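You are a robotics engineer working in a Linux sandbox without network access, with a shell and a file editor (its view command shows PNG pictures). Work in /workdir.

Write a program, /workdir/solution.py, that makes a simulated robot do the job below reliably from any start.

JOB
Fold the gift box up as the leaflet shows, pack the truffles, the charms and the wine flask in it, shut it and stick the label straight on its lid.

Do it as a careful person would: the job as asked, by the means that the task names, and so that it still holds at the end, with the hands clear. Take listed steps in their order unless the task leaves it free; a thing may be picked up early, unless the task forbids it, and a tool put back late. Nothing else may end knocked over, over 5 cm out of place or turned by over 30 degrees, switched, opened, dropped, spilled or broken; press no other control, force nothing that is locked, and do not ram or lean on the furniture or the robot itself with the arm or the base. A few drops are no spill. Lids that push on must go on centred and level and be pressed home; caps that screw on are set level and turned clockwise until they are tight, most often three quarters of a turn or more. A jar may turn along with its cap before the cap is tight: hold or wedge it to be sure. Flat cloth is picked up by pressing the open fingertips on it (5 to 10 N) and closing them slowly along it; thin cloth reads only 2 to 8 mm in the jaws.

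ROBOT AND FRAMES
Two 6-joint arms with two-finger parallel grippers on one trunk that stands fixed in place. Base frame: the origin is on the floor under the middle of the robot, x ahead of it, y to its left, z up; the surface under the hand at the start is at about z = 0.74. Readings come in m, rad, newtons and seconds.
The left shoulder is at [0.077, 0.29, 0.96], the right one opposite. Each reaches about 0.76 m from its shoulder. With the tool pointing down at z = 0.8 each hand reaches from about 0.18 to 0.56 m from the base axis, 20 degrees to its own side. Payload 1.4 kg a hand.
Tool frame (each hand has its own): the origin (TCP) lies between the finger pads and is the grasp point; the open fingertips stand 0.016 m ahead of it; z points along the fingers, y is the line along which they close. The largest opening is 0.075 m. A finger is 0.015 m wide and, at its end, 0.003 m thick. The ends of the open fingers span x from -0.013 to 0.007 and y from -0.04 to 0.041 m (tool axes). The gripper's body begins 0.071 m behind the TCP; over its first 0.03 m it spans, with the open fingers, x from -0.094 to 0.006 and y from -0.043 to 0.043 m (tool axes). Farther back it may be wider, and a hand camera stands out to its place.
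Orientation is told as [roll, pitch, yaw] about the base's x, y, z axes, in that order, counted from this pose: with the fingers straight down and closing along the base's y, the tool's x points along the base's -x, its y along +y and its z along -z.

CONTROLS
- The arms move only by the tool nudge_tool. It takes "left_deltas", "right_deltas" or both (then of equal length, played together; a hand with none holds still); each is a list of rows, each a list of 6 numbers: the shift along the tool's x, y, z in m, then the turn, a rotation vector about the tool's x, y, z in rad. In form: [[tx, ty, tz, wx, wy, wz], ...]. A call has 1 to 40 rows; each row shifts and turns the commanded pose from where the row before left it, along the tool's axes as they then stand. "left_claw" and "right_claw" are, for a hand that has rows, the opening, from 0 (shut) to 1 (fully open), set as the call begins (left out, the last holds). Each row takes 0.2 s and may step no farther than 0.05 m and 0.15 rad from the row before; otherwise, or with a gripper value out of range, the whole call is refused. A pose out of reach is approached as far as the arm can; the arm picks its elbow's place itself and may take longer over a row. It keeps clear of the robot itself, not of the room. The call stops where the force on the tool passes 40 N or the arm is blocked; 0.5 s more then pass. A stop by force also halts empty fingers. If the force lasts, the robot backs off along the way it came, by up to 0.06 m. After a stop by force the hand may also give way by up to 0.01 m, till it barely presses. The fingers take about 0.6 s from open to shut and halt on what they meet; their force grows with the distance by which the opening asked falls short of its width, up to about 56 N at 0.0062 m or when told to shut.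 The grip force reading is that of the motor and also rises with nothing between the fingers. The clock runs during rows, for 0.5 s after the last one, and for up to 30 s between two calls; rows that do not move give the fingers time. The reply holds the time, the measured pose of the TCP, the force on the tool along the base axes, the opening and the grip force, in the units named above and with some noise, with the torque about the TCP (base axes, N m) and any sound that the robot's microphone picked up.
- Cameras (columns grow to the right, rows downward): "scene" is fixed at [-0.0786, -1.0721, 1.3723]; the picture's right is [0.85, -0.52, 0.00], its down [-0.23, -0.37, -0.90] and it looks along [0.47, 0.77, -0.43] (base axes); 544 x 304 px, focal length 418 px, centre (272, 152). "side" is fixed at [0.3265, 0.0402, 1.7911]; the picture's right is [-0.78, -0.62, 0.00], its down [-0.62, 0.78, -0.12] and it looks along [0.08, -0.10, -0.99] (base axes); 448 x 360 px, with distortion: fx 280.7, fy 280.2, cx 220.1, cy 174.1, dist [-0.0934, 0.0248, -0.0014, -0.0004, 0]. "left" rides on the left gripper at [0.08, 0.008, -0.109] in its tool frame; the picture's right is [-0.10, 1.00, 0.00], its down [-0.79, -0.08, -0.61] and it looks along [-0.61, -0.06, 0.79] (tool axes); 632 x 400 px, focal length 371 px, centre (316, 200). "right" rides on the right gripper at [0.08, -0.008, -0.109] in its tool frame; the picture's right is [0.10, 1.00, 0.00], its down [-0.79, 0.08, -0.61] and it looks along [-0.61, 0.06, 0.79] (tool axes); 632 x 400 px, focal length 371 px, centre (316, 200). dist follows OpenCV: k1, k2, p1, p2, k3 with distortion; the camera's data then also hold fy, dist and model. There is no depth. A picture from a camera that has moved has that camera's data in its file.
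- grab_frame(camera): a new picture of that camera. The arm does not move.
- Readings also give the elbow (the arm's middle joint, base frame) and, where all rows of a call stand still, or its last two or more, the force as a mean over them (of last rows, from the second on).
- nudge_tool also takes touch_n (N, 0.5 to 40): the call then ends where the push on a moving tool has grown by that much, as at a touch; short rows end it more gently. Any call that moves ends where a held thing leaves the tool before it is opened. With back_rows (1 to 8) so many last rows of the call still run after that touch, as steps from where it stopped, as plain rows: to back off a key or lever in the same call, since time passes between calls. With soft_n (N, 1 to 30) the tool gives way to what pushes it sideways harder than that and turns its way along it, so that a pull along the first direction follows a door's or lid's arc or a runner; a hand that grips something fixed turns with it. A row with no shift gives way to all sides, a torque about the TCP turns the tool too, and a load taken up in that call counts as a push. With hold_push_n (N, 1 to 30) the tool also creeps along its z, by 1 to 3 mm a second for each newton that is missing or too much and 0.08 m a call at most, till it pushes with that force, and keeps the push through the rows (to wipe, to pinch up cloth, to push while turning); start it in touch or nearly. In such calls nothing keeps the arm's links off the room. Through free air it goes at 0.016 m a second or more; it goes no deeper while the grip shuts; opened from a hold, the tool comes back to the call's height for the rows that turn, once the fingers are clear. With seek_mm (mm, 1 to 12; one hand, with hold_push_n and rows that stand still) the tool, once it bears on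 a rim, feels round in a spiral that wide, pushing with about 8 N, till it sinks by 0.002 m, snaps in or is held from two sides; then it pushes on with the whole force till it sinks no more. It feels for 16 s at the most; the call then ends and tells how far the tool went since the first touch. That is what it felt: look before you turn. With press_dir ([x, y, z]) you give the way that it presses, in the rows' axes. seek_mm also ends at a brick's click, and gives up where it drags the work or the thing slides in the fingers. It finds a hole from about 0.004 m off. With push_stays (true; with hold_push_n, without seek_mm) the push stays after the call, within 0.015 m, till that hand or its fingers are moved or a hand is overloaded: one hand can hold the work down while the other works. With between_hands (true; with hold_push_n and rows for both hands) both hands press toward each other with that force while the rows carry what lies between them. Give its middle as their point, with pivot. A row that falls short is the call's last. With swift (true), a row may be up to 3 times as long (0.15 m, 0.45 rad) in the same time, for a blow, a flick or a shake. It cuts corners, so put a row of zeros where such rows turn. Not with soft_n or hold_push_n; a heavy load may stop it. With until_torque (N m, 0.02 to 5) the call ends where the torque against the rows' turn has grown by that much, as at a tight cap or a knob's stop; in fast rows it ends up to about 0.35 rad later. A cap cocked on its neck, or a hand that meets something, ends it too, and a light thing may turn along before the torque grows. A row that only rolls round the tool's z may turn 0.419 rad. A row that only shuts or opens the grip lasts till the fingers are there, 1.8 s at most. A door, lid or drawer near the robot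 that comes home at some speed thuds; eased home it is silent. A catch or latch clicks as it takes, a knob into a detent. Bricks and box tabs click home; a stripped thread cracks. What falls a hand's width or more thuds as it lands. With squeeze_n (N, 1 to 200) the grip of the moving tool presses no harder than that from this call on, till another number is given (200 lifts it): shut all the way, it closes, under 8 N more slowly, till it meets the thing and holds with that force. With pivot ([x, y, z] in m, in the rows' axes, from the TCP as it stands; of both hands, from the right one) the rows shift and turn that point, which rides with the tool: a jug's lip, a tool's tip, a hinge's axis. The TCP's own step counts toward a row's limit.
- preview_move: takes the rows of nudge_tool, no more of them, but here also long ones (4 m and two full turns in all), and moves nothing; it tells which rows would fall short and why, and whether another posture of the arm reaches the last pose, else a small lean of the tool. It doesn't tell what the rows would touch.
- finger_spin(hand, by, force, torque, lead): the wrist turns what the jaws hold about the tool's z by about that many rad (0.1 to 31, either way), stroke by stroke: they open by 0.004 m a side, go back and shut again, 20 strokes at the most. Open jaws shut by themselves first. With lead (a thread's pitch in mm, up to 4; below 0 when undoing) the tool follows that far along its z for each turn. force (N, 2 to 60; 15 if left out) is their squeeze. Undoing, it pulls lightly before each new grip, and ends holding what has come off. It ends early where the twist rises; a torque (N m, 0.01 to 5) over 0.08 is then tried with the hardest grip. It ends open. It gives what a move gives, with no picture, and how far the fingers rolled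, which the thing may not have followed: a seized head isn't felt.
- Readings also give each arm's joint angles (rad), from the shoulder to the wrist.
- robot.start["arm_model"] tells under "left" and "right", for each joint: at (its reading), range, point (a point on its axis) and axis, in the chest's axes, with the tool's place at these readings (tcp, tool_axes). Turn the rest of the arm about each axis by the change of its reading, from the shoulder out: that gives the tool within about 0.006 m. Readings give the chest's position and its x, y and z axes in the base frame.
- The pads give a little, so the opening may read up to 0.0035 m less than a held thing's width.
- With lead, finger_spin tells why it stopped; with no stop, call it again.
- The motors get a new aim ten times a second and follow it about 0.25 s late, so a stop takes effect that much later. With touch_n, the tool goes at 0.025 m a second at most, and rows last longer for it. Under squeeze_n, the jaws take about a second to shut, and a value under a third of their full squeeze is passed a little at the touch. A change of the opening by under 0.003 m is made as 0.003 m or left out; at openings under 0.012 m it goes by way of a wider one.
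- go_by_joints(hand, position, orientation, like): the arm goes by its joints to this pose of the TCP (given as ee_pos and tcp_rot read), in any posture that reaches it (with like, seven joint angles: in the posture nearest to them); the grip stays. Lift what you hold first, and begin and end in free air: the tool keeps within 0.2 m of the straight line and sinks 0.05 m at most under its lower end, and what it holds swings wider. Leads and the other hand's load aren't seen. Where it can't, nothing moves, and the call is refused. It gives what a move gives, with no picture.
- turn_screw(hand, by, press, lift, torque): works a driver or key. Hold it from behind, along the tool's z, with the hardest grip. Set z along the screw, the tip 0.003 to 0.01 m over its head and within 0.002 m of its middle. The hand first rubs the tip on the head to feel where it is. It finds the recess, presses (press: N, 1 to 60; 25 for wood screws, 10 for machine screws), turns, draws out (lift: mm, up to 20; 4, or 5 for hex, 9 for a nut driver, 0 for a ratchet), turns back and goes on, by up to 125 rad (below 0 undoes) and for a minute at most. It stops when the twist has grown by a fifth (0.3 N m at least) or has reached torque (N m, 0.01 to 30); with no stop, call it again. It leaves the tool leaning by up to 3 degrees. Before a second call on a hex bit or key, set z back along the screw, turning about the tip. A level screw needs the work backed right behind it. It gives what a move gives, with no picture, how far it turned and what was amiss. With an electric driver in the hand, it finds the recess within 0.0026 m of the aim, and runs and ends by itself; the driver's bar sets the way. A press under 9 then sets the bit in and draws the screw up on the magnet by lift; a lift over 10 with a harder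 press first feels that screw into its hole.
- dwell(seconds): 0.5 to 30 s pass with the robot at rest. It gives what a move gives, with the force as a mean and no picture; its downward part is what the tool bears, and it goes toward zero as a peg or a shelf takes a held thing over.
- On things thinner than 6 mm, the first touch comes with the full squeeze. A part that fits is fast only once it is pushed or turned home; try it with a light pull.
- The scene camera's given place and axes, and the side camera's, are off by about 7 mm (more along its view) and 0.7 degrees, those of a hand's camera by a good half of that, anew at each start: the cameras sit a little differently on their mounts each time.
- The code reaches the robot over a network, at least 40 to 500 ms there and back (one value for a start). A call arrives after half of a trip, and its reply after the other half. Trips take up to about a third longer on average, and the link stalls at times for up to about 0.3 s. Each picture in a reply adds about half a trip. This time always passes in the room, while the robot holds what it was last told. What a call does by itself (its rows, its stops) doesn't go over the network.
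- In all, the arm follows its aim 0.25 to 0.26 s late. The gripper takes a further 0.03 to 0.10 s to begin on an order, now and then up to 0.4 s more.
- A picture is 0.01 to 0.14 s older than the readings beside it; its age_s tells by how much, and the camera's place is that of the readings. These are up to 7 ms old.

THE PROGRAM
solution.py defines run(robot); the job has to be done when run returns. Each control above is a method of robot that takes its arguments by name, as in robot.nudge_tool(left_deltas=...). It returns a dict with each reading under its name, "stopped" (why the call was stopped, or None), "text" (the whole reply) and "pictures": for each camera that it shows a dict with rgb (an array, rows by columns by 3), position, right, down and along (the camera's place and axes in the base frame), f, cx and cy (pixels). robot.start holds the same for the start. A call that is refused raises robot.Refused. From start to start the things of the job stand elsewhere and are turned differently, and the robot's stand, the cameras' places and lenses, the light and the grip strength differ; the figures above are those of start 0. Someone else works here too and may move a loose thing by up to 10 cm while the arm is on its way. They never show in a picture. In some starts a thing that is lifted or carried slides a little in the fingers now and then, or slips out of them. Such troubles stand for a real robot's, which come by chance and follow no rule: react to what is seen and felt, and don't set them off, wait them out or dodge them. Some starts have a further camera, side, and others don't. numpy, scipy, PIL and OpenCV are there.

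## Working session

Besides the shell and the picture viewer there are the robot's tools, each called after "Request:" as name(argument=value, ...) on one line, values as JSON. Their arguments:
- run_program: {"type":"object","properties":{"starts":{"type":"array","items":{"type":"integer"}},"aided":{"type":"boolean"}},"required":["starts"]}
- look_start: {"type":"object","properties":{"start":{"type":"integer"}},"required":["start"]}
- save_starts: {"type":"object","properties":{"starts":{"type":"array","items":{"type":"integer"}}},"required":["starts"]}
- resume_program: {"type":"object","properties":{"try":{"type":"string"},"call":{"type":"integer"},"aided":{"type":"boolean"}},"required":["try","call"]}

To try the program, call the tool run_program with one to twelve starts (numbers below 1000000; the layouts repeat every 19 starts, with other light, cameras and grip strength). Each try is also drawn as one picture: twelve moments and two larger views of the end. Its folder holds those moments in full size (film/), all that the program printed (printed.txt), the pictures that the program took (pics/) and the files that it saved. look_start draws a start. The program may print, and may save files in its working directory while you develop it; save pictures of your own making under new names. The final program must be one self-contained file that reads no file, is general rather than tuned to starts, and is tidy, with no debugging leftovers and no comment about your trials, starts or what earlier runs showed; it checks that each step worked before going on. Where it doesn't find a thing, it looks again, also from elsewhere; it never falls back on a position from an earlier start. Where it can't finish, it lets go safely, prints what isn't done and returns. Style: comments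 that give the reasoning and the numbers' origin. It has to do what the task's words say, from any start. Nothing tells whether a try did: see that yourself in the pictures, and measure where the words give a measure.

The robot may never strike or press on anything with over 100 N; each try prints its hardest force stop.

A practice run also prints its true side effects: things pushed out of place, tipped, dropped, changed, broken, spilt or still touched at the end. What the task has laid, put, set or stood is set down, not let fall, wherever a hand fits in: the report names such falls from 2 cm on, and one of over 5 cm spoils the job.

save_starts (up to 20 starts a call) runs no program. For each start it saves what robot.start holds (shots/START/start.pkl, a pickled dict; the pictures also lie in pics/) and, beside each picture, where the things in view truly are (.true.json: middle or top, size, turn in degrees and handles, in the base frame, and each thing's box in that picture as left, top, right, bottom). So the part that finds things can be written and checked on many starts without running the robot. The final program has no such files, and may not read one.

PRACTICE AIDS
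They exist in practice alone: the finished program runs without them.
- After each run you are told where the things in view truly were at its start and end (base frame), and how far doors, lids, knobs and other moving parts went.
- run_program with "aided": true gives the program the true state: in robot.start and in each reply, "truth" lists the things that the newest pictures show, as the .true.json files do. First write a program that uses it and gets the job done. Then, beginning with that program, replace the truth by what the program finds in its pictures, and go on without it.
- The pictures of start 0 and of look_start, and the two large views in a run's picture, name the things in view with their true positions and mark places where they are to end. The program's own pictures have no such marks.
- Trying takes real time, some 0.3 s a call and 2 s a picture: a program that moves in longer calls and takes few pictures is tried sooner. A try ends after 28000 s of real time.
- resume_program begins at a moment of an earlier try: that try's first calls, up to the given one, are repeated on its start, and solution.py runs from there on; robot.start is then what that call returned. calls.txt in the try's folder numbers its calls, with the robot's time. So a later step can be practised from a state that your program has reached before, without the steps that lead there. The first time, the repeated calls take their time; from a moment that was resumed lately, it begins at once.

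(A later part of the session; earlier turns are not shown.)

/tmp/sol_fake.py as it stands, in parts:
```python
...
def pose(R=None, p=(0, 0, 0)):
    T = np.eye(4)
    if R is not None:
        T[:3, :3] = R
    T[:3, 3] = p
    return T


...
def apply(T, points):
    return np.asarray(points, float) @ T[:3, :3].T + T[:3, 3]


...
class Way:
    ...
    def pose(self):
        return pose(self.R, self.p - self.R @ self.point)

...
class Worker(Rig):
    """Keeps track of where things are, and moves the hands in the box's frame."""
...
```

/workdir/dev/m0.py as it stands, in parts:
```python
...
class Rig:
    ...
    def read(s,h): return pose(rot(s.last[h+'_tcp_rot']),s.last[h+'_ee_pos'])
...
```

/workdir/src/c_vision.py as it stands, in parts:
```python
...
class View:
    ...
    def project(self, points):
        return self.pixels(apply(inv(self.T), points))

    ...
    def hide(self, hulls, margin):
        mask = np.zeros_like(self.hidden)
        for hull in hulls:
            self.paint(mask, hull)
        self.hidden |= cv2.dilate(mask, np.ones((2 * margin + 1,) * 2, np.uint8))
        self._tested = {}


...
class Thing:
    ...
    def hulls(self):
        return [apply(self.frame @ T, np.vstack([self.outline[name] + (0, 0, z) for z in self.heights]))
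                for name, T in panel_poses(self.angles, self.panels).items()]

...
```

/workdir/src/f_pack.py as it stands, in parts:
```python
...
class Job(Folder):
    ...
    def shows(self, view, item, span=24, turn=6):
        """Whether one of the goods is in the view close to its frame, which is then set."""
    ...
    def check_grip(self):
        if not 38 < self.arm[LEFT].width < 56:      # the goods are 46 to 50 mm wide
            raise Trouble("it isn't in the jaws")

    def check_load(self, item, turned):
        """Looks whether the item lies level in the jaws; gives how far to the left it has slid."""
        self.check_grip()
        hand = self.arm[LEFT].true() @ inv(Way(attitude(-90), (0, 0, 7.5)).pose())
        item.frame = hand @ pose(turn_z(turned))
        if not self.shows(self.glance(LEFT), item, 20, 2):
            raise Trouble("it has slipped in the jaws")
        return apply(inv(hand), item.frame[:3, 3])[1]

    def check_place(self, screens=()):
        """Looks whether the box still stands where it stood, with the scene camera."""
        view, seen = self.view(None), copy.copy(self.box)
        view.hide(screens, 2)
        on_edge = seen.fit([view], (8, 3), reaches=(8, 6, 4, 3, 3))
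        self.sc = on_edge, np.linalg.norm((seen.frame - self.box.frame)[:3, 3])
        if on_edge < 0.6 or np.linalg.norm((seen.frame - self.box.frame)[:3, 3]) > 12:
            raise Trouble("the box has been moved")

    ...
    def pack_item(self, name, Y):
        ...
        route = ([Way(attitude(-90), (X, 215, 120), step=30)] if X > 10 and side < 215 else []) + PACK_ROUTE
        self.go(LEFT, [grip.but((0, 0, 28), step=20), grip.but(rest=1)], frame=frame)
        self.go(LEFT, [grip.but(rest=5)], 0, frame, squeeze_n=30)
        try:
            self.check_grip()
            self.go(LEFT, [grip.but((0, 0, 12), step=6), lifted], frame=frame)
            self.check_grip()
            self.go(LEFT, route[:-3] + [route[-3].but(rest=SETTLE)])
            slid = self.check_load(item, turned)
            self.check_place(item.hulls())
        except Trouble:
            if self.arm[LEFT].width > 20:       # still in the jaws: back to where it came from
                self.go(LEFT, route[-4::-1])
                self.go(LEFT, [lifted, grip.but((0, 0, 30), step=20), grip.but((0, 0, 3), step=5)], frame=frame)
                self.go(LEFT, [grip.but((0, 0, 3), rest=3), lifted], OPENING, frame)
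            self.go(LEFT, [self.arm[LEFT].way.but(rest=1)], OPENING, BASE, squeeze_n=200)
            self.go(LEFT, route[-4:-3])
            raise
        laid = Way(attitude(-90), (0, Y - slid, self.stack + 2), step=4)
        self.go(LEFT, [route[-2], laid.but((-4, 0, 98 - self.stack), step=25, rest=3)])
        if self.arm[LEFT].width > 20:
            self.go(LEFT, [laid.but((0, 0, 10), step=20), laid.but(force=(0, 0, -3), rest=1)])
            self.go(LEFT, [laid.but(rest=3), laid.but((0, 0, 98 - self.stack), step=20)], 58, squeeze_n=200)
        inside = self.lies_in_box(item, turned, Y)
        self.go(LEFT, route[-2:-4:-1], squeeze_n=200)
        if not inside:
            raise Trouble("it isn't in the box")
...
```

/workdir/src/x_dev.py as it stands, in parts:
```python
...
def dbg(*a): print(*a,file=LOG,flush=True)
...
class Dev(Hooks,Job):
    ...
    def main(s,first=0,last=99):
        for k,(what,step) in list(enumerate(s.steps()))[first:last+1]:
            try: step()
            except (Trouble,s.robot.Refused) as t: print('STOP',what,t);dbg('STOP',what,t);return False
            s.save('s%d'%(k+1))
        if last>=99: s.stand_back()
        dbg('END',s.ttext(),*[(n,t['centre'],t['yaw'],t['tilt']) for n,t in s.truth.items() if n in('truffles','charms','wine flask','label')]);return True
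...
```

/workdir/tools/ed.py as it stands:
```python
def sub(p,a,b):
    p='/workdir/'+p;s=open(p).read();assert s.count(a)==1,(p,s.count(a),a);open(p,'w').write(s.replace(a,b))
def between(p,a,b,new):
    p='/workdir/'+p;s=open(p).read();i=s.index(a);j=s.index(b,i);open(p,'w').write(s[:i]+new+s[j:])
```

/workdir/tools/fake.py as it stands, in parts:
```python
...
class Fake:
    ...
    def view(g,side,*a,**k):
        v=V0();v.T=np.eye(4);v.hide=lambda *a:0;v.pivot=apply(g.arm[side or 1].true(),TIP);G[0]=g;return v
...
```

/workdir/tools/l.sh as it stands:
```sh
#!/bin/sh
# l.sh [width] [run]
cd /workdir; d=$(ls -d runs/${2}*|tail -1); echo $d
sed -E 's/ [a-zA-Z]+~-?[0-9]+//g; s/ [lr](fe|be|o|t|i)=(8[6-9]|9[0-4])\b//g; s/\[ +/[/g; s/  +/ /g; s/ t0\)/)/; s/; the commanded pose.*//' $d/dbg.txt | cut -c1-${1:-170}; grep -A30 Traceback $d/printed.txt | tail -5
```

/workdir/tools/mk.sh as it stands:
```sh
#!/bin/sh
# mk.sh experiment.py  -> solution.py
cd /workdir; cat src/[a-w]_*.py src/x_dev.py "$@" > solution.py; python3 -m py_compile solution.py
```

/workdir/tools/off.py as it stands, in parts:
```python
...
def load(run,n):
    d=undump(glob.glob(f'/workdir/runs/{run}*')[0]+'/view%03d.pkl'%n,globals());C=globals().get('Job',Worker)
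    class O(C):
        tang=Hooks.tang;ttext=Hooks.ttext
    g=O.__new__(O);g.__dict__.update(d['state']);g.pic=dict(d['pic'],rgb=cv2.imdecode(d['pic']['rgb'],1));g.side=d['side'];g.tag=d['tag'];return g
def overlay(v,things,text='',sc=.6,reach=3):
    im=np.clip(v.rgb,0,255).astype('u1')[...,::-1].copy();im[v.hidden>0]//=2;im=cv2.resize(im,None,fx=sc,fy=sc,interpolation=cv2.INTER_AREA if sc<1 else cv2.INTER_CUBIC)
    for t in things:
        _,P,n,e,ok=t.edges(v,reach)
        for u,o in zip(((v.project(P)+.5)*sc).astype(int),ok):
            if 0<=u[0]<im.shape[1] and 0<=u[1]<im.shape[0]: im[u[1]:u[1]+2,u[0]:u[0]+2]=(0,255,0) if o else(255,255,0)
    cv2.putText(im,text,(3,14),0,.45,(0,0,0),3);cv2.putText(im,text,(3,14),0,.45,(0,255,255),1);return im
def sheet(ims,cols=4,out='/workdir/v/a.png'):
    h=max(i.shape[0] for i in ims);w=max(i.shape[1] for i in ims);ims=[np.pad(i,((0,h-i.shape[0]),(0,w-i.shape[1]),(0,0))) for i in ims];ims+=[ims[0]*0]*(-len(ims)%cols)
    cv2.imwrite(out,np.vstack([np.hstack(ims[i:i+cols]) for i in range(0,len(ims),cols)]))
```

Request:
resume_program(try="101_start20", call=224, aided=true)

```text
start 20: the program ran to its end; ended at 682 s after 98 calls; force stops 0; side effects: none; picture: runs/102_start20/film.png
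truly, at the start (base frame, m): gift box middle [0.324, -0.036, 0.741], turned -121.0 degrees; truffles middle [0.369, 0.286, 0.753], turned -81.0 degrees; gift box inside top [0.328, -0.038, 0.743], turned -121.0 degrees; charms middle [0.285, 0.274, 0.753], turned -81.0 degrees; wine flask middle [0.453, 0.299, 0.755], turned 9.0 degrees; label middle [0.338, -0.446, 0.815], turned -64.0 degrees; gift box left front ear middle [0.306, 0.11, 0.741], turned to -0.0 degrees (shut 90.0, open 0.0); gift box left outer wall middle [0.391, 0.075, 0.741], turned to -0.0 degrees (shut 90.0, open 0.0); gift box left wall top middle [0.411, 0.108, 0.741], turned to 0.0 degrees (shut 90.0, open 0.0); gift box left inner wall middle [0.431, 0.141, 0.741], turned to 0.0 degrees (shut 90.0, open 0.0); gift box front wall middle [0.246, 0.012, 0.741], turned to 0.0 degrees (shut 90.0, open 0.0); gift tray middle [0.369, 0.286, 0.746], turned -81.0 degrees; gift box right front ear middle [0.187, -0.087, 0.741], turned to -0.0 degrees (shut 90.0, open 0.0); gift box right outer wall middle [0.258, -0.146, 0.741], turned to -0.0 degrees (shut 90.0, open 0.0); gift box right wall top middle [0.238, -0.179, 0.741], turned to 0.0 degrees (shut 90.0, open 0.0); gift box left back ear middle [0.462, 0.016, 0.741], turned to 0.0 degrees (shut 90.0, open 0.0)
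truly, at the end (base frame, m): gift box middle [0.363, -0.008, 0.741], turned -62.0 degrees; truffles middle [0.364, 0.285, 0.753], turned -81.0 degrees; charms middle [0.285, 0.274, 0.753], turned -81.0 degrees; wine flask middle [0.453, 0.299, 0.755], turned 9.0 degrees; label middle [0.338, -0.446, 0.815], turned -64.0 degrees; gift box left lid wing middle [0.365, 0.116, 0.867], turned to 0.5 degrees (shut 90.0, open 0.0); label feeder middle [0.377, -0.427, 0.777], turned -64.0 degrees; gift box left wall top middle [0.321, 0.072, 0.812], turned to 92.4 degrees (shut 90.0, open 0.0); gift box left outer wall middle [0.319, 0.075, 0.777], turned to 89.6 degrees (shut 90.0, open 0.0); gift box left inner wall middle [0.322, 0.068, 0.777], turned to 87.0 degrees (shut 90.0, open 0.0); gift box tuck flap middle [0.419, 0.022, 0.954], turned to -0.1 degrees (shut 90.0, open 0.0); gift tray middle [0.369, 0.286, 0.746], turned -81.0 degrees; gift box lid middle [0.416, 0.021, 0.867], turned to -1.3 degrees (shut 90.0, open 0.0); gift box right front ear middle [0.378, -0.102, 0.776], turned to 89.5 degrees (shut 90.0, open 0.0); gift box right wall top middle [0.405, -0.087, 0.812], turned to 93.4 degrees (shut 90.0, open 0.0); gift box right outer wall middle [0.407, -0.09, 0.777], turned to 89.6 degrees (shut 90.0, open 0.0)
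truly, parts that move: gift box left front ear turns from 90 (shut) to 0 (open) degrees: -0 at the start, -0 to 90 on the way, 89.5 at the end; gift box left outer wall turns from 90 (shut) to 0 (open) degrees: -0 at the start, -0 to 90.4 on the way, 89.6 at the end; gift box left wall top turns from 90 (shut) to 0 (open) degrees: 0 at the start, 0 to 94.7 on the way, 92.4 at the end; gift box left inner wall turns from 90 (shut) to 0 (open) degrees: 0 at the start, 0 to 111 on the way, 87 at the end; gift box front wall turns from 90 (shut) to 0 (open) degrees: 0 at the start, 0 to 90.8 on the way, 89.8 at the end; gift box right front ear turns from 90 (shut) to 0 (open) degrees: -0 at the start, -6.6 to 145.3 on the way, 89.5 at the end; gift box right outer wall turns from 90 (shut) to 0 (open) degrees: -0 at the start, -0 to 90.4 on the way, 89.6 at the end; gift box right wall top turns from 90 (shut) to 0 (open) degrees: 0 at the start, 0 to 99.5 on the way, 93.4 at the end
STOP packing the goods packing the truffles: it has slipped in the jaws
```

```bash
cd /workdir && tools/l.sh 150 102; cat src/c_vision.py
```

```text
runs/102_start20
 c225 L [-36 85 81]>[-38 87 82] F[-2 0 1] w0 | b=89 li=96 lt=83 ri=97 rt=83 box(334 58 y1)
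 c226 L [-36 85 72]>[-39 88 73] F[0 7 28] w0 | b=89 ri=97 rt=83 box(334 58 y1)
 c227 L [-46 95 110]>[-46 94 111] F[3 0 -1] w0 | F=90 b=88 ri=97 rt=83 box(334 58 y1)
496 c224 seat_wall L | F=90 b=88 ri=97 rt=83 box(334 58 y1)
 c228 L [-25 90 10]>[-26 91 10] F[0 0 2] w34 | b=89 ri=97 rt=83 box(334 58 y1)
 c229 L [-25 90 10]>[-25 87 10] F[0 -2 0] w9 | b=89 ri=97 rt=83 box(334 60 y1)
 c230 L [-25 90 10]>[-26 88 10] F[3 -4 7] w9 | b=89 ri=98 rt=83 box(334 60 y1)
 c231 L [-25 90 10]>[-26 88 10] F[3 -2 10] w9 | b=89 ri=98 rt=83 box(334 60 y1)
 c232 R [-25 -90 10]>[-27 -88 12] F[-1 0 2] w8 | b=89 ri=98 rt=83 box(334 60 y1)
 c233 R [-45 -90 95]>[-47 -90 95] F[1 -1 -2] w27 | F=90 b=89 ri=96 rt=83 box(334 61 y1 t1)
 c234 R [-36 -85 81]>[-38 -85 82] F[-2 -1 1] w0 | b=89 ri=96 rt=83 box(334 61 y1 t1)
 c235 R [-36 -85 72]>[-40 -89 70] F[0 -5 25] w0 | b=89 box(334 61 y1)
 c236 R [-46 -95 110]>[-46 -94 110] F[2 1 -1] w0 | F=90 b=89 lt=95 box(334 61 y1 t1)
514 c233 seat_wall R | F=90 b=89 lt=95 box(334 61 y1 t1)
 c237 R [-25 -382 170]>[-24 -380 172] F[0 1 0] w0 | B=89 F=90 lt=95 box(334 61 y1 t1)
SAVED s5 call 237 t=517
521 c237 carry L | B=89 F=90 box(362 -8 y28)
 c240 L [-25 90 10]>[-25 93 11] F[-1 0 2] w8 | B=89 F=90 box(363 -8 y28)
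 c241 L [-45 90 95]>[-44 92 94] F[2 0 -1] w27 | B=89 F=90 box(363 -8 y28)
 c242 L [-62 130 105]>[-61 130 106] F[-2 2 0] w27 | B=89 F=90 box(363 -8 y28)
 look L v58 q1.00 e(-3.5 -1.6 y-0.5) li+3 rt-3 ri+4 sh [-1.1 1.1 -1.1]
 settle off 3.2
 item v62 ffles e(-1.8 -0.7 y-1.4)
 load BAD {'name': 'truffles', 'centre': [0.265, 0.124, 0.874], 'size': [0.105, 0.05, 0.017], 'yaw': -62.0, 'tilt': 1, 'foot_top_z': [0.865, 0.883], '
564 c242 pack_item truffles TROUBLE it has slipped in the jaws | B=89 F=90 box(363 -8 y28)
 c262 L [25 242 200]>[26 242 200] F[-1 0 -1] w75 | box(363 -8 y28)
 settle off 2.5
 look L v64 q1.00 e(-3.4 -0.7 y-0.4) li+3 rt-3 ri+4 sh [-1.5 1.4 -0.5]
 settle off 3.1
 item v68 ffles e(-1.8 -1.3 y-1.2)
 load BAD {'name': 'truffles', 'centre': [0.265, 0.126, 0.875], 'size': [0.105, 0.05, 0.017], 'yaw': -62.0, 'tilt': 1, 'foot_top_z': [0.866, 0.884], '
602 c262 pack_item truffles TROUBLE it has slipped in the jaws | B=89 F=90 box(363 -8 y28)
 c282 L [23 241 200]>[24 242 200] F[1 0 1] w75 | box(363 -8 y28)
 look L v70 q1.00 e(-3.3 -0.5 y-0.4) li+3 rt-3 ri+4 sh [-1.9 1.6 -0.2]
 settle off 2.6
 item v74 ffles e(-2.1 -1.3 y-1.3)
 load BAD {'name': 'truffles', 'centre': [0.265, 0.124, 0.869], 'size': [0.105, 0.05, 0.017], 'yaw': -61.0, 'tilt': 2, 'foot_top_z': [0.858, 0.88], 's
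641 c282 pack_item truffles TROUBLE it has slipped in the jaws | B=89 F=90 box(363 -8 y28)
 c302 L [25 241 202]>[26 241 204] F[2 -2 0] w75 | box(363 -8 y28)
 look L v76 q1.00 e(-3.4 -0.9 y-0.5) li+3 rt-3 ri+4 sh [-1.0 2.0 -0.6]
 settle off 3.3
 settle off 4.0
 item v80 ffles e(-1.2 -0.9 y-0.8)
 load BAD {'name': 'truffles', 'centre': [0.264, 0.125, 0.873], 'size': [0.105, 0.05, 0.017], 'yaw': -62.0, 'tilt': 1, 'foot_top_z': [0.864, 0.882], '
680 c302 pack_item truffles TROUBLE it has slipped in the jaws | B=89 F=90 box(363 -8 y28)
 c322 L [25 241 203]>[26 241 205] F[2 -1 1] w75 | box(363 -8 y28)
STOP packing the goods packing the truffles: it has slipped in the jaws


# ---------------------------------------------------------------- seeing

# Each colour test is about 1 higher on its thing than on what lies around it. They use
# ratios, of the channels or of neighbouring pixels, so shade and exposure matter little.

def red_card(r, g, b):
    """The card gives 0.24 here, wood 0.03; the last term leaves out the mauve walls."""
    red = (r + b - 2 * g - 2 * np.maximum(b - g - 0.15 * (r - g), 0)) / (r + g + b + 30)
    return np.clip(red / 0.24, 0, 1)


def grey(r, g, b):
    """The feeder and the tray give about 0, wood -0.12."""
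    return np.clip((b - r) / (r + g + b + 30), -0.14, 0.03) / 0.12


def teal(r, g, b):
    return np.clip((g + b - 2 * r) / (r + g + b + 30) / 0.2, 0, 1)


def dark(r, g, b):
    """The truffles' lid is half as bright as the tray at most; its shaded sides count little more."""
    value = np.maximum(np.maximum(r, g), b) + 20
    depth = np.log(np.percentile(value, 97) / value)
    return np.minimum(1.3 * depth, 0.75 + 0.2 * depth)


def gilt(r, g, b):
    """Thin lines that are brighter and yellower than their ground."""
    lines = cv2.morphologyEx(np.log(r + 20) - 0.5 * np.log(b + 20), cv2.MORPH_TOPHAT, np.ones((7, 7), np.uint8))
    return np.clip(cv2.dilate(lines, np.ones((3, 3), np.uint8)) / 0.25, 0, 1)


def amber(r, g, b):
    """The wine gives 0.2 or more, wood 0.1; the last term leaves out the card."""
    return np.clip((r - b) / (r + g + b + 30), 0.06, 0.2) / 0.14 - 2 * np.maximum(red_card(r, g, b) - 0.5, 0)


def white(r, g, b):
    """Steep, since in sunlight the feeder's top is nearly as bright as the label."""
    return 2.5 * np.log(np.minimum(np.minimum(r, g), b) + 20)


def robot_hulls(arm):
    """Convex pieces that cover an arm and its hand, in the base frame."""
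    hand = [apply(arm.true(), hull) for hull in hand_hulls(arm.width)]
    joints = arm.chain.forward(arm.q + arm.offsets)[2]
    joints = [joints[0] * (1, 1, 0) + (0, 0, 870), *joints[1:5], hand[-2].mean(0)]
    cube = corners(*[(-42, 42)] * 3)
    return hand + [np.vstack([a + cube, b + cube]) for a, b in zip(joints, joints[1:])]


def camera_pose(picture):
    R = np.array([picture["right"], picture["down"], picture["along"]]).T
    return pose(Rotation.from_matrix(R).as_matrix(), 1e3 * np.array(picture["position"]))


class View:
    """A picture and its camera's pose T, which may be off by `doubt` (mm, degrees).

    `pivot` is the point about which the two doubts are independent.
    """

    def __init__(self, picture, T, pivot, doubt):
        rgb = np.asarray(picture["rgb"])
        self.f = np.array([picture["f"], picture.get("fy", picture["f"])], float)
        self.centre = np.array([picture["cx"], picture["cy"]]) - 0.5
        if picture.get("dist") is not None:
            K = np.array([[self.f[0], 0, self.centre[0]], [0, self.f[1], self.centre[1]], [0, 0, 1]])
            rgb = cv2.undistort(rgb, K, np.array(picture["dist"], float))
        self.rgb = cv2.GaussianBlur(rgb.astype(np.float32), (0, 0), 0.7)
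        self.T, self.pivot, self.doubt = T, np.array(pivot, float), doubt
        self.hidden = np.zeros(rgb.shape[:2], np.uint8)
        self._tested = {}

    def test(self, colour):
        """The picture under a colour test, NaN where something stands in the way."""
        if colour not in self._tested:
            values = colour(*np.moveaxis(self.rgb, 2, 0))
            self._tested[colour] = np.where(self.hidden > 0, np.nan, values)
        return self._tested[colour]

    def pixels(self, local):
        return local[..., :2] / np.maximum(local[..., 2:], 1e-3) * self.f + self.centre

    def project(self, points):
        return self.pixels(apply(inv(self.T), points))

    def paint(self, mask, points):
        """Fills in the convex hull of the points, cut off just before the lens."""
        local = apply(inv(self.T), points)
        seen, behind = local[local[:, 2] >= 15], local[local[:, 2] < 15]
        if len(seen):
            a, b = seen[:, None], behind[None]
            cuts = a + (b - a) * (a[..., 2:] - 15) / (a[..., 2:] - b[..., 2:])
            uv = self.pixels(np.vstack([seen, cuts.reshape(-1, 3)]))
            cv2.fillConvexPoly(mask, cv2.convexHull(np.round(8 * uv).astype(np.int32)), 1, shift=3)

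    def hide(self, hulls, margin):
        mask = np.zeros_like(self.hidden)
        for hull in hulls:
            self.paint(mask, hull)
        self.hidden |= cv2.dilate(mask, np.ones((2 * margin + 1,) * 2, np.uint8))
        self._tested = {}


def sample(image, uv, order=1, outside=np.nan):
    return map_coordinates(image, [uv[..., 1], uv[..., 0]], order=order, cval=outside)


class Thing:
    """Something to find by its silhouette: convex panels, a colour test and a pose.

    Each panel is a slab between the two `heights`. Unless it is `solid`, only its faces
    have the colour.
    """

    def __init__(self, panels, colour, heights, solid=True):
        self.panels, self.colour, self.heights, self.solid = panels, colour, heights, solid
        self.frame, self.angles = planar(0, 0, 0), {}
        self.mark = None                # something on it that shows more sharply than its outline
        self.outline, self.rim, self.inside = {}, {}, {}
        for name, (_, _, _, outline) in panels.items():
            points = self.outline[name] = np.c_[outline, np.zeros(len(outline))]
            rim = []
            for a, b in zip(points, np.roll(points, -1, 0)):
                length = np.linalg.norm(b - a)
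                along = (b - a) / length
                out = np.cross(along, (0, 0, 1))
                out *= np.sign(out @ (a - points.mean(0)))
                rim += [(a + u * along, along, out) for u in np.arange(2.5, length - 1, 4)]
            self.rim[name] = np.array(rim)
            low, high = points.min(0), points.max(0)
            counts = np.maximum(np.round(np.sqrt((high - low) / 3)), 1)
            grid = corners(*[l + (h - l) * (np.arange(n) + 0.5) / n
                             for l, h, n in zip(low, high, counts)])
            p, _, out = self.rim[name].transpose(1, 0, 2)
            self.inside[name] = grid[(((grid[:, None] - p) * out).sum(2) < 0).all(1)]

    def __copy__(self):
        twin = object.__new__(Thing)
        twin.__dict__.update(self.__dict__, angles=dict(self.angles))
        return twin

    @classmethod
    def block(cls, size, colour, heights):
        x, y = size[0] / 2, size[1] / 2
        return cls({"body": (None, None, None, _both([(-x, y), (x, y)]))}, colour, heights)

    def hulls(self):
        return [apply(self.frame @ T, np.vstack([self.outline[name] + (0, 0, z) for z in self.heights]))
                for name, T in panel_poses(self.angles, self.panels).items()]

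    def cover(self, view):
        mask = np.zeros_like(view.hidden)
        for hull in self.hulls():
            under, over = np.split(hull, 2)
            facing = (view.T[:3, 3] - under[0]) @ (over[0] - under[0]) > 0
            view.paint(mask, hull if self.solid else over if facing else under)
        return mask

    def hangs_on(self, name, crease):
        while name is not None and name != crease:
            name = self.panels[name][0]
        return name is not None

    def silhouette(self, view):
        """Points on it: their panels, places, pixels and outward normals in the picture."""
        names, rims = [], []
        for k, (name, T) in enumerate(panel_poses(self.angles, self.panels).items()):
            T = self.frame @ T
            rim = self.rim[name] @ T[:3, :3].T
            rim[:, 0] += T[:3, 3]
            # Of the slab's two faces, that one bounds the picture whose edge lies farther out.
            eye = view.T[:3, 3] - rim[:, 0]
            upper = (eye @ T[:3, 2] > 0) ^ (self.solid & ((eye * rim[:, 2]).sum(1) > 0))
            rim[:, 0] += np.where(upper, *self.heights[::-1])[:, None] * T[:3, 2]
            names += [k] * len(rim)
            rims.append(rim)
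        points, along, out = np.vstack(rims).transpose(1, 0, 2)
        uv = view.project(points)
        normal = (view.project(points + along) - uv)[:, ::-1] * (1, -1)
        normal /= np.linalg.norm(normal, axis=1, keepdims=True) + 1e-9
        normal *= np.sign(((view.project(points + out) - uv) * normal).sum(1))[:, None]
        # Narrow slits show the card's own colour, so an edge needs some room outside it.
        taken = self.cover(view) | view.hidden
        free = apply(inv(view.T), points)[:, 2] > 40
        for gap in (2, 4, 8):
            free &= sample(taken, uv + gap * normal, 0, 1) == 0
        return np.array(names)[free], points[free], uv[free], normal[free]

    def edges(self, view, reach):
        """For each point of the silhouette, how far out the colour ends, within `reach` px."""
        names, points, uv, normal = self.silhouette(view)
        steps = np.arange(-reach - 2, reach + 2.1)
        profile = sample(view.test(self.colour), uv[:, None] + steps[:, None] * normal[:, None])
        drop = np.nan_to_num(profile[:, :-2] - profile[:, 2:])
        k = 1 + (drop[:, 1:-1] * (1 - 0.5 * np.abs(steps[2:-2]) / reach)).argmax(1)
        before, peak, after = (drop[np.arange(len(k)), k + i] for i in (-1, 0, 1))
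        fraction = np.clip(0.5 * (before - after) / np.minimum(before - 2 * peak + after, -1e-6), -1, 1)
        found = peak > 0.15
        return names, points, normal, steps[1:-1][k] + fraction, found

    def fit(self, views, doubt, creases=None, reaches=(24, 16, 10, 6, 4, 3, 3)):
        """Moves the thing, its creases and the cameras till the silhouettes lie on the edges.

        `doubt` is that of its place and turn, `creases` = {name: doubt}. Gives the share
        of the silhouette that then lies on an edge.
        """
        creases = creases or {}
        sigma = np.array([doubt[0], doubt[0], doubt[1], *creases.values()]
                         + [d for view in views for d in view.doubt for _ in range(3)], float)
        moved = np.zeros(len(sigma))
        for reach in reaches:
            rows, errors, scales = [], [], []
            for k, view in enumerate(views):
                names, points, normal, error, found = self.edges(view, reach)
                J, depth = self._slopes(view, names, points, normal, creases)
                row = np.zeros((len(J), len(sigma)))
                first = 3 + len(creases)
                row[:, :first], row[:, first + 6 * k:first + 6 * k + 6] = J[:, :first], J[:, first:]
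                rows.append(row[found])
                errors.append(error[found])
                # Half a pixel from the picture and 0.7 mm from the outline's measures.
                scales.append(np.hypot(0.5, 0.7 * view.f[0] / depth[found]))
            J, error, scale = np.vstack(rows), np.concatenate(errors), np.concatenate(scales)
            step = np.zeros(len(sigma))
            for _ in range(4):
                # Neighbouring points err alike, so five of them count as one.
                slack = np.maximum(reach / 3, scale)
                weight = 0.2 / slack ** 2 / (1 + ((error - J @ step) / slack) ** 2)
                H = J.T @ (J * weight[:, None]) + np.diag(sigma ** -2.0)
                step = np.linalg.solve(H, J.T @ (weight * error) - moved / sigma ** 2)
            moved += step
            self.frame = pose(None, (*step[:2], 0)) @ self.frame @ pose(turn_z(step[2]))
            for name, turn in zip(creases, step[3:]):
                self.angles[name] = self.angles.get(name, 0.0) + turn
            for view, change in zip(views, step[3 + len(creases):].reshape(-1, 6)):
                view.T = pose(None, change[:3]) @ about(view.pivot, change[3:]) @ view.T
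                view.pivot = view.pivot + change[:3]
        self.covariance = np.linalg.inv(H)
        on_edge = np.concatenate([self.edges(view, 3)[4] for view in views])
        return on_edge.mean() if len(on_edge) >= 12 else 0.0

    def _slopes(self, view, names, points, normal, creases):
        """Pixels by which each point moves outward per mm or degree of each unknown."""
        local = apply(inv(view.T), points)
        slope = normal * view.f / local[:, 2:]
        slope = np.c_[slope, -(slope * local[:, :2]).sum(1) / local[:, 2]] @ view.T[:3, :3].T

        def turning(centre):
            return np.radians(np.cross(points - centre, slope))

        columns = [slope[:, :2], turning(self.frame[:3, 3])[:, 2]]
        poses = panel_poses(self.angles, self.panels)
        for crease in creases:
            parent, point, axis, _ = self.panels[crease]
            T = self.frame @ poses[parent]
            rides = np.array([self.hangs_on(name, crease) for name in self.panels])[names]
            columns.append(rides * (turning(apply(T, (*point, 1))) @ (T[:3, :2] @ axis)))
        return np.column_stack(columns + [-slope, -turning(view.pivot)]), local[:, 2]

    def search(self, views, span, turn, step=10.0, turn_step=6.0, strict=0.0):
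        """Tries poses all round the present one, and keeps that which stands out best.

        Gives by how much its colour test exceeds that just outside its silhouette, less
        `strict` times the scatter out there, which tells against the corner of a larger thing.
        """
        poses = panel_poses(self.angles, self.panels)
        top = (0, 0, self.heights[1])
        inside = np.vstack([apply(poses[name], grid + top) for name, grid in self.inside.items()])
        ring = np.vstack([apply(poses[name], rim[::4, 0] + 1.2 * step * rim[::4, 2] + (0, 0, z))
                          for name, rim in self.rim.items() for z in self.heights])
        probes = []
        for view in views:
            wide = copy.copy(view)      # takes in what may come into view at other poses
            wide.f = view.f / 2
            free = sample(self.cover(wide), wide.project(apply(self.frame, ring)), 0, 1) == 0
            probes.append((view, inside, ring[free]))
        shifts = corners(*[np.arange(-span, span + 1, step)] * 2, [0])[:, None]
        best, start = -np.inf, self.frame
        for yaw in np.arange(-turn, turn + 1, turn_step):
            frame, score = start @ pose(turn_z(yaw)), 0
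            for view, *groups in probes:
                means, seen = [], 1.0
                for points in groups:
                    values = sample(view.test(self.colour), view.project(apply(frame, points) + shifts), 0)
                    count = np.isfinite(values).sum(1)
                    means.append(np.nansum(values, 1) / np.maximum(count, 1))
                    seen = np.minimum(seen, count / max(len(points), 1))
                scatter = np.sqrt(np.nansum((values - means[1][:, None]) ** 2, 1) / np.maximum(count, 1))
                score = score + (means[0] - means[1] - strict * scatter) * np.sqrt(seen) / len(views)
            if score.max() > best:
                best, self.frame = score.max(), pose(None, shifts[score.argmax(), 0]) @ frame
        return best

    def mismatch(self, views):
        """The area, in cm2, that is coloured in the pictures or in the model but not in both."""
        total = 0.0
        for view in views:
            colour, cover = view.test(self.colour), self.cover(view) > 0
            wrong = (cover & (colour < 0.5)) | (~cover & (colour > 0.5))
            depth = np.linalg.norm(self.frame[:3, 3] - view.T[:3, 3])
            total += wrong.sum() * (depth / view.f[0] / 10) ** 2
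        return total

    def cut_edge(self, view, name):
        """The length, in cm, over which a panel's brown cut edge shows as a line across the colour."""
        T = self.frame @ panel_poses(self.angles, self.panels)[name]
        points, along, _ = self.rim[name].transpose(1, 0, 2)
        points = points + (0, 0, np.mean(self.heights))
        uv = view.project(apply(T, points))
        normal = (view.project(apply(T, points + along)) - uv)[:, ::-1] * (1, -1)
        normal /= np.linalg.norm(normal, axis=1, keepdims=True) + 1e-9
        profile = sample(view.test(self.colour), uv[:, None] + np.arange(-10, 11)[:, None] * normal[:, None])
        dip = np.nan_to_num(np.minimum(profile[:, :-12], profile[:, 12:]) - profile[:, 6:-6])
        return 0.4 * np.clip(2 * dip.max(1), 0, 1).sum()

    def measure(self, views, crease, turns):
        """Changes a crease by that of the turns which fits best; a tie goes to the least.

        Red card before red card has no silhouette, but its cut edge shows to the first view.
        """
        expected, costs = self.angles.get(crease, 0.0), []
        for turn in turns:
            self.angles[crease] = expected + turn
            lines = sum(self.cut_edge(view, crease) for view in views[:1])
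            costs.append(self.mismatch(views) - lines + 0.01 * abs(turn))
        self.angles[crease] = expected + turns[np.argmin(costs)]


def finger_apex(view, guess):
    """The top of a fingertip that stands against red card, near the pixel `guess`."""
    x, y = np.round(guess).astype(int) - 30
    patch = view.rgb[y:y + 60, x:x + 60]
    if red_card(*patch[:8].reshape(-1, 3).T).min() < 0.4:
        return None
    patch = cv2.resize(patch[..., 0], None, fx=4, fy=4, interpolation=cv2.INTER_CUBIC)
    dark, bright = np.percentile(patch[-40:], 12), np.median(patch[:40])
    mask = cv2.morphologyEx((patch < (dark + bright) / 2).astype(np.uint8), cv2.MORPH_OPEN,
                            np.ones((7, 7), np.uint8))
    count, labels = cv2.connectedComponents(mask)
    if bright < 1.5 * dark + 10 or count < 2:
        return None
    rows, columns = np.nonzero(labels == 1 + np.bincount(labels[-8:].ravel(), minlength=count)[1:].argmax())
    top = rows.min()
    if not 20 < top < 200:
        return None
    middle = columns[(rows > top + 4) & (rows < top + 12)].mean()
    return np.array([x + (middle + 0.5) / 4, y + top / 4]) - 0.5


def camera_place(view, mount, width):
    """Where a hand camera sits in the tool frame, from the two open fingertips, or None."""
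    half, rays = width / 2 + 1.75, []
    for g in (-1, 1):
        apex = finger_apex(view, view.pixels(apply(inv(mount), (6, g * half, 15.3))))
        if apex is None:
            return None
        rays.append(mount[:3, :3] @ np.r_[(apex - view.centre) / view.f, 1])
    lengths = np.linalg.lstsq(np.c_[-rays[0], rays[1]], (0, 2 * half, 0), rcond=None)[0]
    place = (6, 0, 15.3) - (rays[0] * lengths[0] + rays[1] * lengths[1]) / 2
    return place if np.linalg.norm(place - mount[:3, 3]) < 14 else None


def make_goods():
    """The three goods in the order of packing, as measured; each is long along its Y."""
    # The flask's wine shows at its shoulder and round a white label; its neck is gilt.
    flask = Thing({"body": (None, None, None, _both([(-23, 39), (23, 39)])),
                   "neck": (None, None, None, [(-7, 39), (7, 39), (7, 61), (-7, 61)])}, amber, (10, 21))
    flask.inside["body"] = np.vstack([corners((-16, -6, 6, 16), (-33, -29, 30, 34), [0]),
                                      corners((-20, 20), (-15, 0, 15), [0])])
    flask.inside["neck"] = corners((-3, 3), [50], [0])
    # Shadows are as dark as the truffles' box, but a gilt line runs round its lid.
    truffles = Thing.block((50, 105), dark, (5, 22))
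    truffles.mark = Thing.block((45.5, 100), gilt, (22, 22))
    truffles.mark.inside["body"] = truffles.mark.rim["body"][:, 0] - 1.2 * truffles.mark.rim["body"][:, 2]
    return {"truffles": truffles,
            "charms": Thing.block((50, 80), teal, (5, 21)),
            "wine flask": flask}
```

```bash
cd /workdir && cat tools/off.py && grep "load BAD" runs/102_start20/dbg.txt | sed 's/.*} //'
```

```text
"""offline access to saved views: from off import *"""
import sys,os,glob,json,time
os.makedirs('/tmp/fake',exist_ok=True);os.chdir('/tmp/fake')
exec(''.join(open(f).read() for f in sorted(glob.glob('/workdir/src/[a-x]_*.py'))));os.chdir('/workdir')
def load(run,n):
    d=undump(glob.glob(f'/workdir/runs/{run}*')[0]+'/view%03d.pkl'%n,globals());C=globals().get('Job',Worker)
    class O(C):
        tang=Hooks.tang;ttext=Hooks.ttext
    g=O.__new__(O);g.__dict__.update(d['state']);g.pic=dict(d['pic'],rgb=cv2.imdecode(d['pic']['rgb'],1));g.side=d['side'];g.tag=d['tag'];return g
def overlay(v,things,text='',sc=.6,reach=3):
    im=np.clip(v.rgb,0,255).astype('u1')[...,::-1].copy();im[v.hidden>0]//=2;im=cv2.resize(im,None,fx=sc,fy=sc,interpolation=cv2.INTER_AREA if sc<1 else cv2.INTER_CUBIC)
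    for t in things:
        _,P,n,e,ok=t.edges(v,reach)
        for u,o in zip(((v.project(P)+.5)*sc).astype(int),ok):
            if 0<=u[0]<im.shape[1] and 0<=u[1]<im.shape[0]: im[u[1]:u[1]+2,u[0]:u[0]+2]=(0,255,0) if o else(255,255,0)
    cv2.putText(im,text,(3,14),0,.45,(0,0,0),3);cv2.putText(im,text,(3,14),0,.45,(0,255,255),1);return im
def sheet(ims,cols=4,out='/workdir/v/a.png'):
    h=max(i.shape[0] for i in ims);w=max(i.shape[1] for i in ims);ims=[np.pad(i,((0,h-i.shape[0]),(0,w-i.shape[1]),(0,0))) for i in ims];ims+=[ims[0]*0]*(-len(ims)%cols)
    cv2.imwrite(out,np.vstack([np.hstack(ims[i:i+cols]) for i in range(0,len(ims),cols)]))
v63 [0.41, 0.53, 23.0]
v69 [0.43, 0.55, 23.0]
v75 [0.42, 0.57, 25.0]
v81 [0.4, 0.48, 19.0]
```

```bash
cd /workdir && cat > /tmp/a.py <<'E'
import sys;sys.path.insert(0,'/workdir/tools')
from off import *
ims=[]
for n in (63,81):
    g=load('102',n);v=Worker.view(g,1,g.pic,(2,.2));v.T=pose(None,g.arm[1].shift)@v.T;it=g.goods['truffles']
    print(g.shows(v,it,20,2),g.sc)
    ims.append(overlay(v,[it.mark],'%d'%n,.7))
sheet(ims,2)
E
python3 /tmp/a.py
```

```text
False (np.float64(0.4093050351675698), np.float64(0.5348837209302325), np.int64(23))
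False (np.float64(0.39736512109843425), np.float64(0.475), np.int64(19))
```

View /workdir/v/a.png

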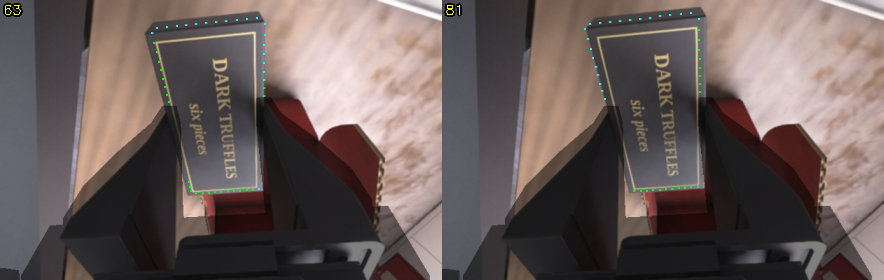

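```bash
cd /workdir && PYTHONPATH=tools python3 - <<'E'
from ed import *
between('src/f_pack.py','    def check_load(self','    def check_place(self','')
sub('src/f_pack.py',"""            slid = self.check_load(item, turned)
            self.check_place(item.hulls())
""","""            self.check_grip()
            self.check_place()
""")
sub('src/f_pack.py','(0, Y - slid, self.stack + 2)','(0, Y, self.stack + 2)')
sub('src/f_pack.py','def check_place(self, screens=()):','def check_place(self):')
sub('src/f_pack.py','        view.hide(screens, 2)\n','')
between('src/x_dev.py','    def check_load(s','    def check_place(s','')
E
sed -n '/def check_grip/,/def lies_in_box/p' src/f_pack.py
cat > /tmp/a.py <<'E'
import sys;sys.path.insert(0,'/workdir/tools')
from off import *
ims=[]
for f in sorted(glob.glob('/workdir/runs/096*/view*.pkl'))[-6:]:
    n=int(f[-7:-4]);g=load('096',n)
    v=Worker.view(g,g.side,g.pic,None,False)
    ims.append(overlay(v,[g.label],'%d %s'%(n,g.tag),.55))
sheet(ims,3)
E
python3 /tmp/a.py; cat > dev/k1.py <<'E'

def run(robot):
    g=robot.g=Dev(robot,'102_start20/s5',237);g.main(5)
E
tools/mk.sh dev/k1.py
```

```text
    def check_grip(self):
        if not 38 < self.arm[LEFT].width < 56:      # the goods are 46 to 50 mm wide
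            raise Trouble("it isn't in the jaws")

    def check_place(self):
        """Looks whether the box still stands where it stood, with the scene camera."""
        view, seen = self.view(None), copy.copy(self.box)
        on_edge = seen.fit([view], (8, 3), reaches=(8, 6, 4, 3, 3))
        self.sc = on_edge, np.linalg.norm((seen.frame - self.box.frame)[:3, 3])
        if on_edge < 0.6 or np.linalg.norm((seen.frame - self.box.frame)[:3, 3]) > 12:
            raise Trouble("the box has been moved")

    def lies_in_box(self, item, turned, Y):
```

View /workdir/v/a.png

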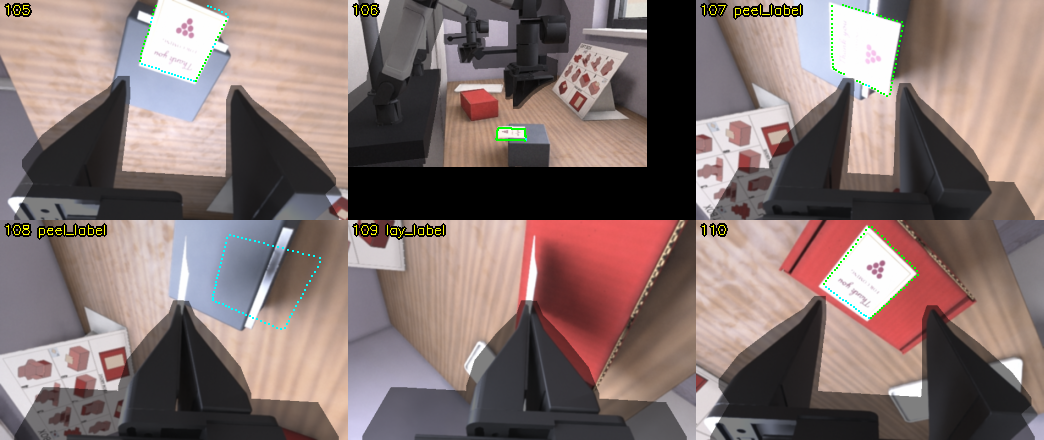

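Request:
resume_program(try="102_start20", call=237, aided=true)

```text
start 20: the program ran to its end; ended at 774 s after 105 calls; force stops 0; side effects: none; picture: runs/103_start20/film.png
truly, at the start (base frame, m): gift box middle [0.324, -0.036, 0.741], turned -121.0 degrees; truffles middle [0.369, 0.286, 0.753], turned -81.0 degrees; gift box inside top [0.328, -0.038, 0.743], turned -121.0 degrees; charms middle [0.285, 0.274, 0.753], turned -81.0 degrees; wine flask middle [0.453, 0.299, 0.755], turned 9.0 degrees; label middle [0.338, -0.446, 0.815], turned -64.0 degrees; gift box left front ear middle [0.306, 0.11, 0.741], turned to -0.0 degrees (shut 90.0, open 0.0); gift box left outer wall middle [0.391, 0.075, 0.741], turned to -0.0 degrees (shut 90.0, open 0.0); gift box left wall top middle [0.411, 0.108, 0.741], turned to 0.0 degrees (shut 90.0, open 0.0); gift box left inner wall middle [0.431, 0.141, 0.741], turned to 0.0 degrees (shut 90.0, open 0.0); gift box front wall middle [0.246, 0.012, 0.741], turned to 0.0 degrees (shut 90.0, open 0.0); gift tray middle [0.369, 0.286, 0.746], turned -81.0 degrees; gift box right front ear middle [0.187, -0.087, 0.741], turned to -0.0 degrees (shut 90.0, open 0.0); gift box right outer wall middle [0.258, -0.146, 0.741], turned to -0.0 degrees (shut 90.0, open 0.0); gift box right wall top middle [0.238, -0.179, 0.741], turned to 0.0 degrees (shut 90.0, open 0.0); gift box left back ear middle [0.462, 0.016, 0.741], turned to 0.0 degrees (shut 90.0, open 0.0)
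truly, at the end (base frame, m): gift box middle [0.374, -0.006, 0.741], turned -56.0 degrees; truffles middle [0.37, 0.002, 0.751], turned -56.0 degrees; charms middle [0.377, -0.005, 0.768], turned -56.0 degrees; wine flask middle [0.373, -0.001, 0.786], turned 34.0 degrees; label middle [0.338, -0.446, 0.815], turned -64.0 degrees; label feeder middle [0.377, -0.427, 0.777], turned -64.0 degrees; gift box left lid wing middle [0.364, 0.117, 0.867], turned to 0.5 degrees (shut 90.0, open 0.0); gift tray middle [0.369, 0.286, 0.746], turned -81.0 degrees; gift box tuck flap middle [0.427, 0.029, 0.954], turned to -0.1 degrees (shut 90.0, open 0.0); gift box right front ear middle [0.398, -0.099, 0.776], turned to 89.5 degrees (shut 90.0, open 0.0); gift box right wall top middle [0.424, -0.081, 0.812], turned to 93.4 degrees (shut 90.0, open 0.0); gift box left wall top middle [0.324, 0.069, 0.812], turned to 92.4 degrees (shut 90.0, open 0.0); gift box left back ear middle [0.351, 0.086, 0.776], turned to 89.5 degrees (shut 90.0, open 0.0); gift box lid middle [0.424, 0.027, 0.867], turned to -1.5 degrees (shut 90.0, open 0.0); gift box right outer wall middle [0.426, -0.084, 0.777], turned to 89.6 degrees (shut 90.0, open 0.0); gift box left outer wall middle [0.322, 0.072, 0.777], turned to 89.6 degrees (shut 90.0, open 0.0)
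truly, parts that move: gift box left front ear turns from 90 (shut) to 0 (open) degrees: -0 at the start, -0 to 90 on the way, 89.5 at the end; gift box left outer wall turns from 90 (shut) to 0 (open) degrees: -0 at the start, -0 to 90.4 on the way, 89.6 at the end; gift box left wall top turns from 90 (shut) to 0 (open) degrees: 0 at the start, 0 to 94.7 on the way, 92.4 at the end; gift box left inner wall turns from 90 (shut) to 0 (open) degrees: 0 at the start, 0 to 96.3 on the way, 87 at the end; gift box front wall turns from 90 (shut) to 0 (open) degrees: 0 at the start, 0 to 89.8 on the way, 89.8 at the end; gift box right front ear turns from 90 (shut) to 0 (open) degrees: -0 at the start, -0 to 90 on the way, 89.5 at the end; gift box right outer wall turns from 90 (shut) to 0 (open) degrees: -0 at the start, -0 to 90.4 on the way, 89.6 at the end; gift box right wall top turns from 90 (shut) to 0 (open) degrees: 0 at the start, 0 to 94.3 on the way, 93.4 at the end
STOP packing the goods packing the wine flask: it isn't found
```

```bash
cd /workdir && tools/l.sh 130 103 | head -40; cat > /tmp/a.py <<'E'
import sys;sys.path.insert(0,'/workdir/tools')
from off import *
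import re
ims=[]
L=open(glob.glob('runs/103*')[0]+'/dbg.txt').read()
for n,name in zip(re.findall(r'inbox \w+ v(\d+)',L),('truffles','charms','wine flask')):
    n=int(n);g=load('103',n);v=Worker.view(g,1,g.pic,(2,.2));v.T=pose(None,g.arm[1].shift)@v.T;it=g.goods[name]
    print(g.shows(v,it),g.sc)
    ims.append(overlay(v,[it.mark or it],'%d'%n,.55))
sheet(ims,3)
E
python3 /tmp/a.py
```

```text
runs/103_start20
522 c237 carry L | B=89 F=90 box(363 -6 y28)
 look L v58 q1.00 e(-4.0 -1.5 y-0.9) li+3 rt-3 ri+4 sh [-1.2 1.3 -1.1]
 settle off 3.4
 item v62 ffles e(-1.9 -0.8 y-1.4)
 place v63 [1.0, 1.91]
 inbox True v64 [0.86, 1.0, 68.0]
567 c242 pack_item truffles | B=89 F=90 box(368 -7 y30)
 look L v65 q1.00 e(-4.0 -1.3 y-0.4) li+3 rt-3 ri+4 sh [-1.7 1.8 -0.5]
 settle off 3.4
 settle off 3.1
 settle off 3.3
 item v69 harms e(-2.9 1.2 y-1.3)
 place v70 [1.0, 1.49]
 inbox True v71 [0.73, 0.81, 52.0]
604 c262 pack_item charms | B=89 F=90 box(373 -7 y33)
 look L v72 q1.00 e(-3.7 -0.4 y-0.7) li+3 rt-3 ri+4 sh [-1.5 2.2 -0.5]
 item v76 flask e(-0.4 -13.5 y-1.6)
 place v77 [1.0, 1.51]
 inbox False v78 [0.3, 0.69, 46.0]
643 c282 pack_item wine flask TROUBLE it isn't in the box | B=89 F=90 box(374 -6 y34)
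 settle off 2.5
 look L v79 q1.00 e(-3.6 -1.2 y-1.1) li+3 rt-3 ri+4 sh [-1.1 2.3 -0.7]
 settle off 2.5
684 c303 pack_item wine flask TROUBLE it isn't found | box(374 -6 y34)
 look L v86 q1.00 e(-3.4 -0.8 y-1.0) li+3 rt-3 ri+4 sh [-2.0 1.9 -0.6]
 settle off 2.9
728 c316 pack_item wine flask TROUBLE it isn't found | box(374 -6 y34)
 settle off 3.8
 look L v93 q1.00 e(-3.4 -0.8 y-1.1) li+3 rt-3 ri+4 sh [-1.8 1.9 -0.7]
773 c329 pack_item wine flask TROUBLE it isn't found | box(374 -6 y34)
STOP packing the goods packing the wine flask: it isn't found
True (np.float64(0.8619226349724664), np.float64(1.0), np.int64(68))
True (np.float64(0.7345682621002197), np.float64(0.8125), np.int64(52))
False (np.float64(0.3014069511776878), np.float64(0.6865671641791045), np.int64(48))
```

View /workdir/v/a.png

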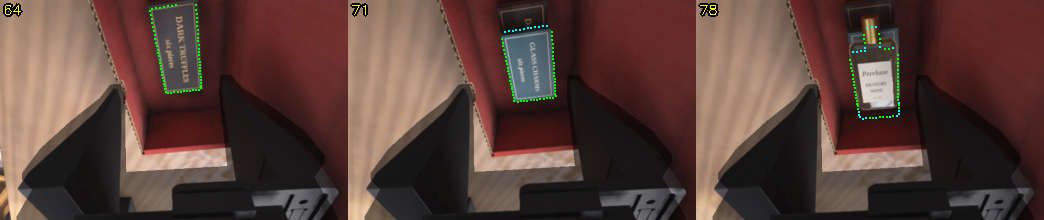

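```bash
cd /workdir && cat tools/items.py | head -40; cat > /tmp/a.py <<'E'
import sys;sys.path.insert(0,'/workdir/tools')
from off import *
ims=[]
for run,n in (('103',76),('103',78)):
    g=load(run,n);v=Worker.view(g,1,g.pic,(2,.2));v.T=pose(None,g.arm[1].shift)@v.T;it=g.goods['wine flask']
    g.shows(v,it)
    X,Y=np.meshgrid(np.arange(-35,35,.25),np.arange(-50,70,.25),indexing='ij')
    uv=v.project(apply(it.frame,np.stack([X,Y,X*0+21.],-1).reshape(-1,3))).reshape(*X.shape,2).astype('f4')
    im=cv2.remap(v.rgb,uv[...,0],uv[...,1],cv2.INTER_CUBIC).clip(0,255).astype('u1')[...,::-1].copy()
    im[::40,::4]=(0,255,0);im[::4,::40]=(0,255,0);ims.append(im)
sheet(ims,2)
E
python3 /tmp/a.py
```

```text
import sys;sys.path.insert(0,'/workdir/tools')
from off import *
ims=[]
for run in sys.argv[1:]:
  for f in sorted(glob.glob(f'/workdir/runs/{run}*/view*.pkl')):
    n=int(f[-7:-4]);g=load(run,n)
    if g.tag!='pack_item' or g.side!=LEFT or not hasattr(g,'goods'): continue
    A=g.arm[1];z=apply(A.true(),TIP)[2]-TABLE_Z
    if abs(z-145)<4 and A.width>70: continue
    name=list(g.goods)[int(g.stack>10)+int(g.stack>30)];fr=g.goods[name].frame;g.goods=make_goods();it=g.goods[name];it.frame=fr;far=A.width<20;V=[]
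    def view(side,picture=None,doubt=None,screened=True): V.append(Worker.view(g,side,g.pic,doubt));return V[-1]
    g.view=view;S=[];m=it.mark or it;s0=m.search;f0=m.fit
    m.search=lambda *a,**k:(S.append(s0(*a,**k)),S[-1])[1];m.fit=lambda *a,**k:(S.append(f0(*a,**k)),S[-1])[1]
    ok=g.spot_item(it,*((222,180) if far else (18,10)));t=g.truth[name]
    c=apply(it.frame,(0,11*(name=='wine flask'),0))[:2]-1e3*np.array(t['centre'][:2])
    if os.environ.get('I',name[0])==name[0]: print(run[:3],n,name[:4],'FC'[not far],int(ok),np.round(S,2).tolist(),m.edges(V[0],4)[4].sum(),c.round())
    ims.append(overlay(V[0],[m],'%s %d %d'%(run[:3],n,ok),.3))
sheet(ims,6)
```

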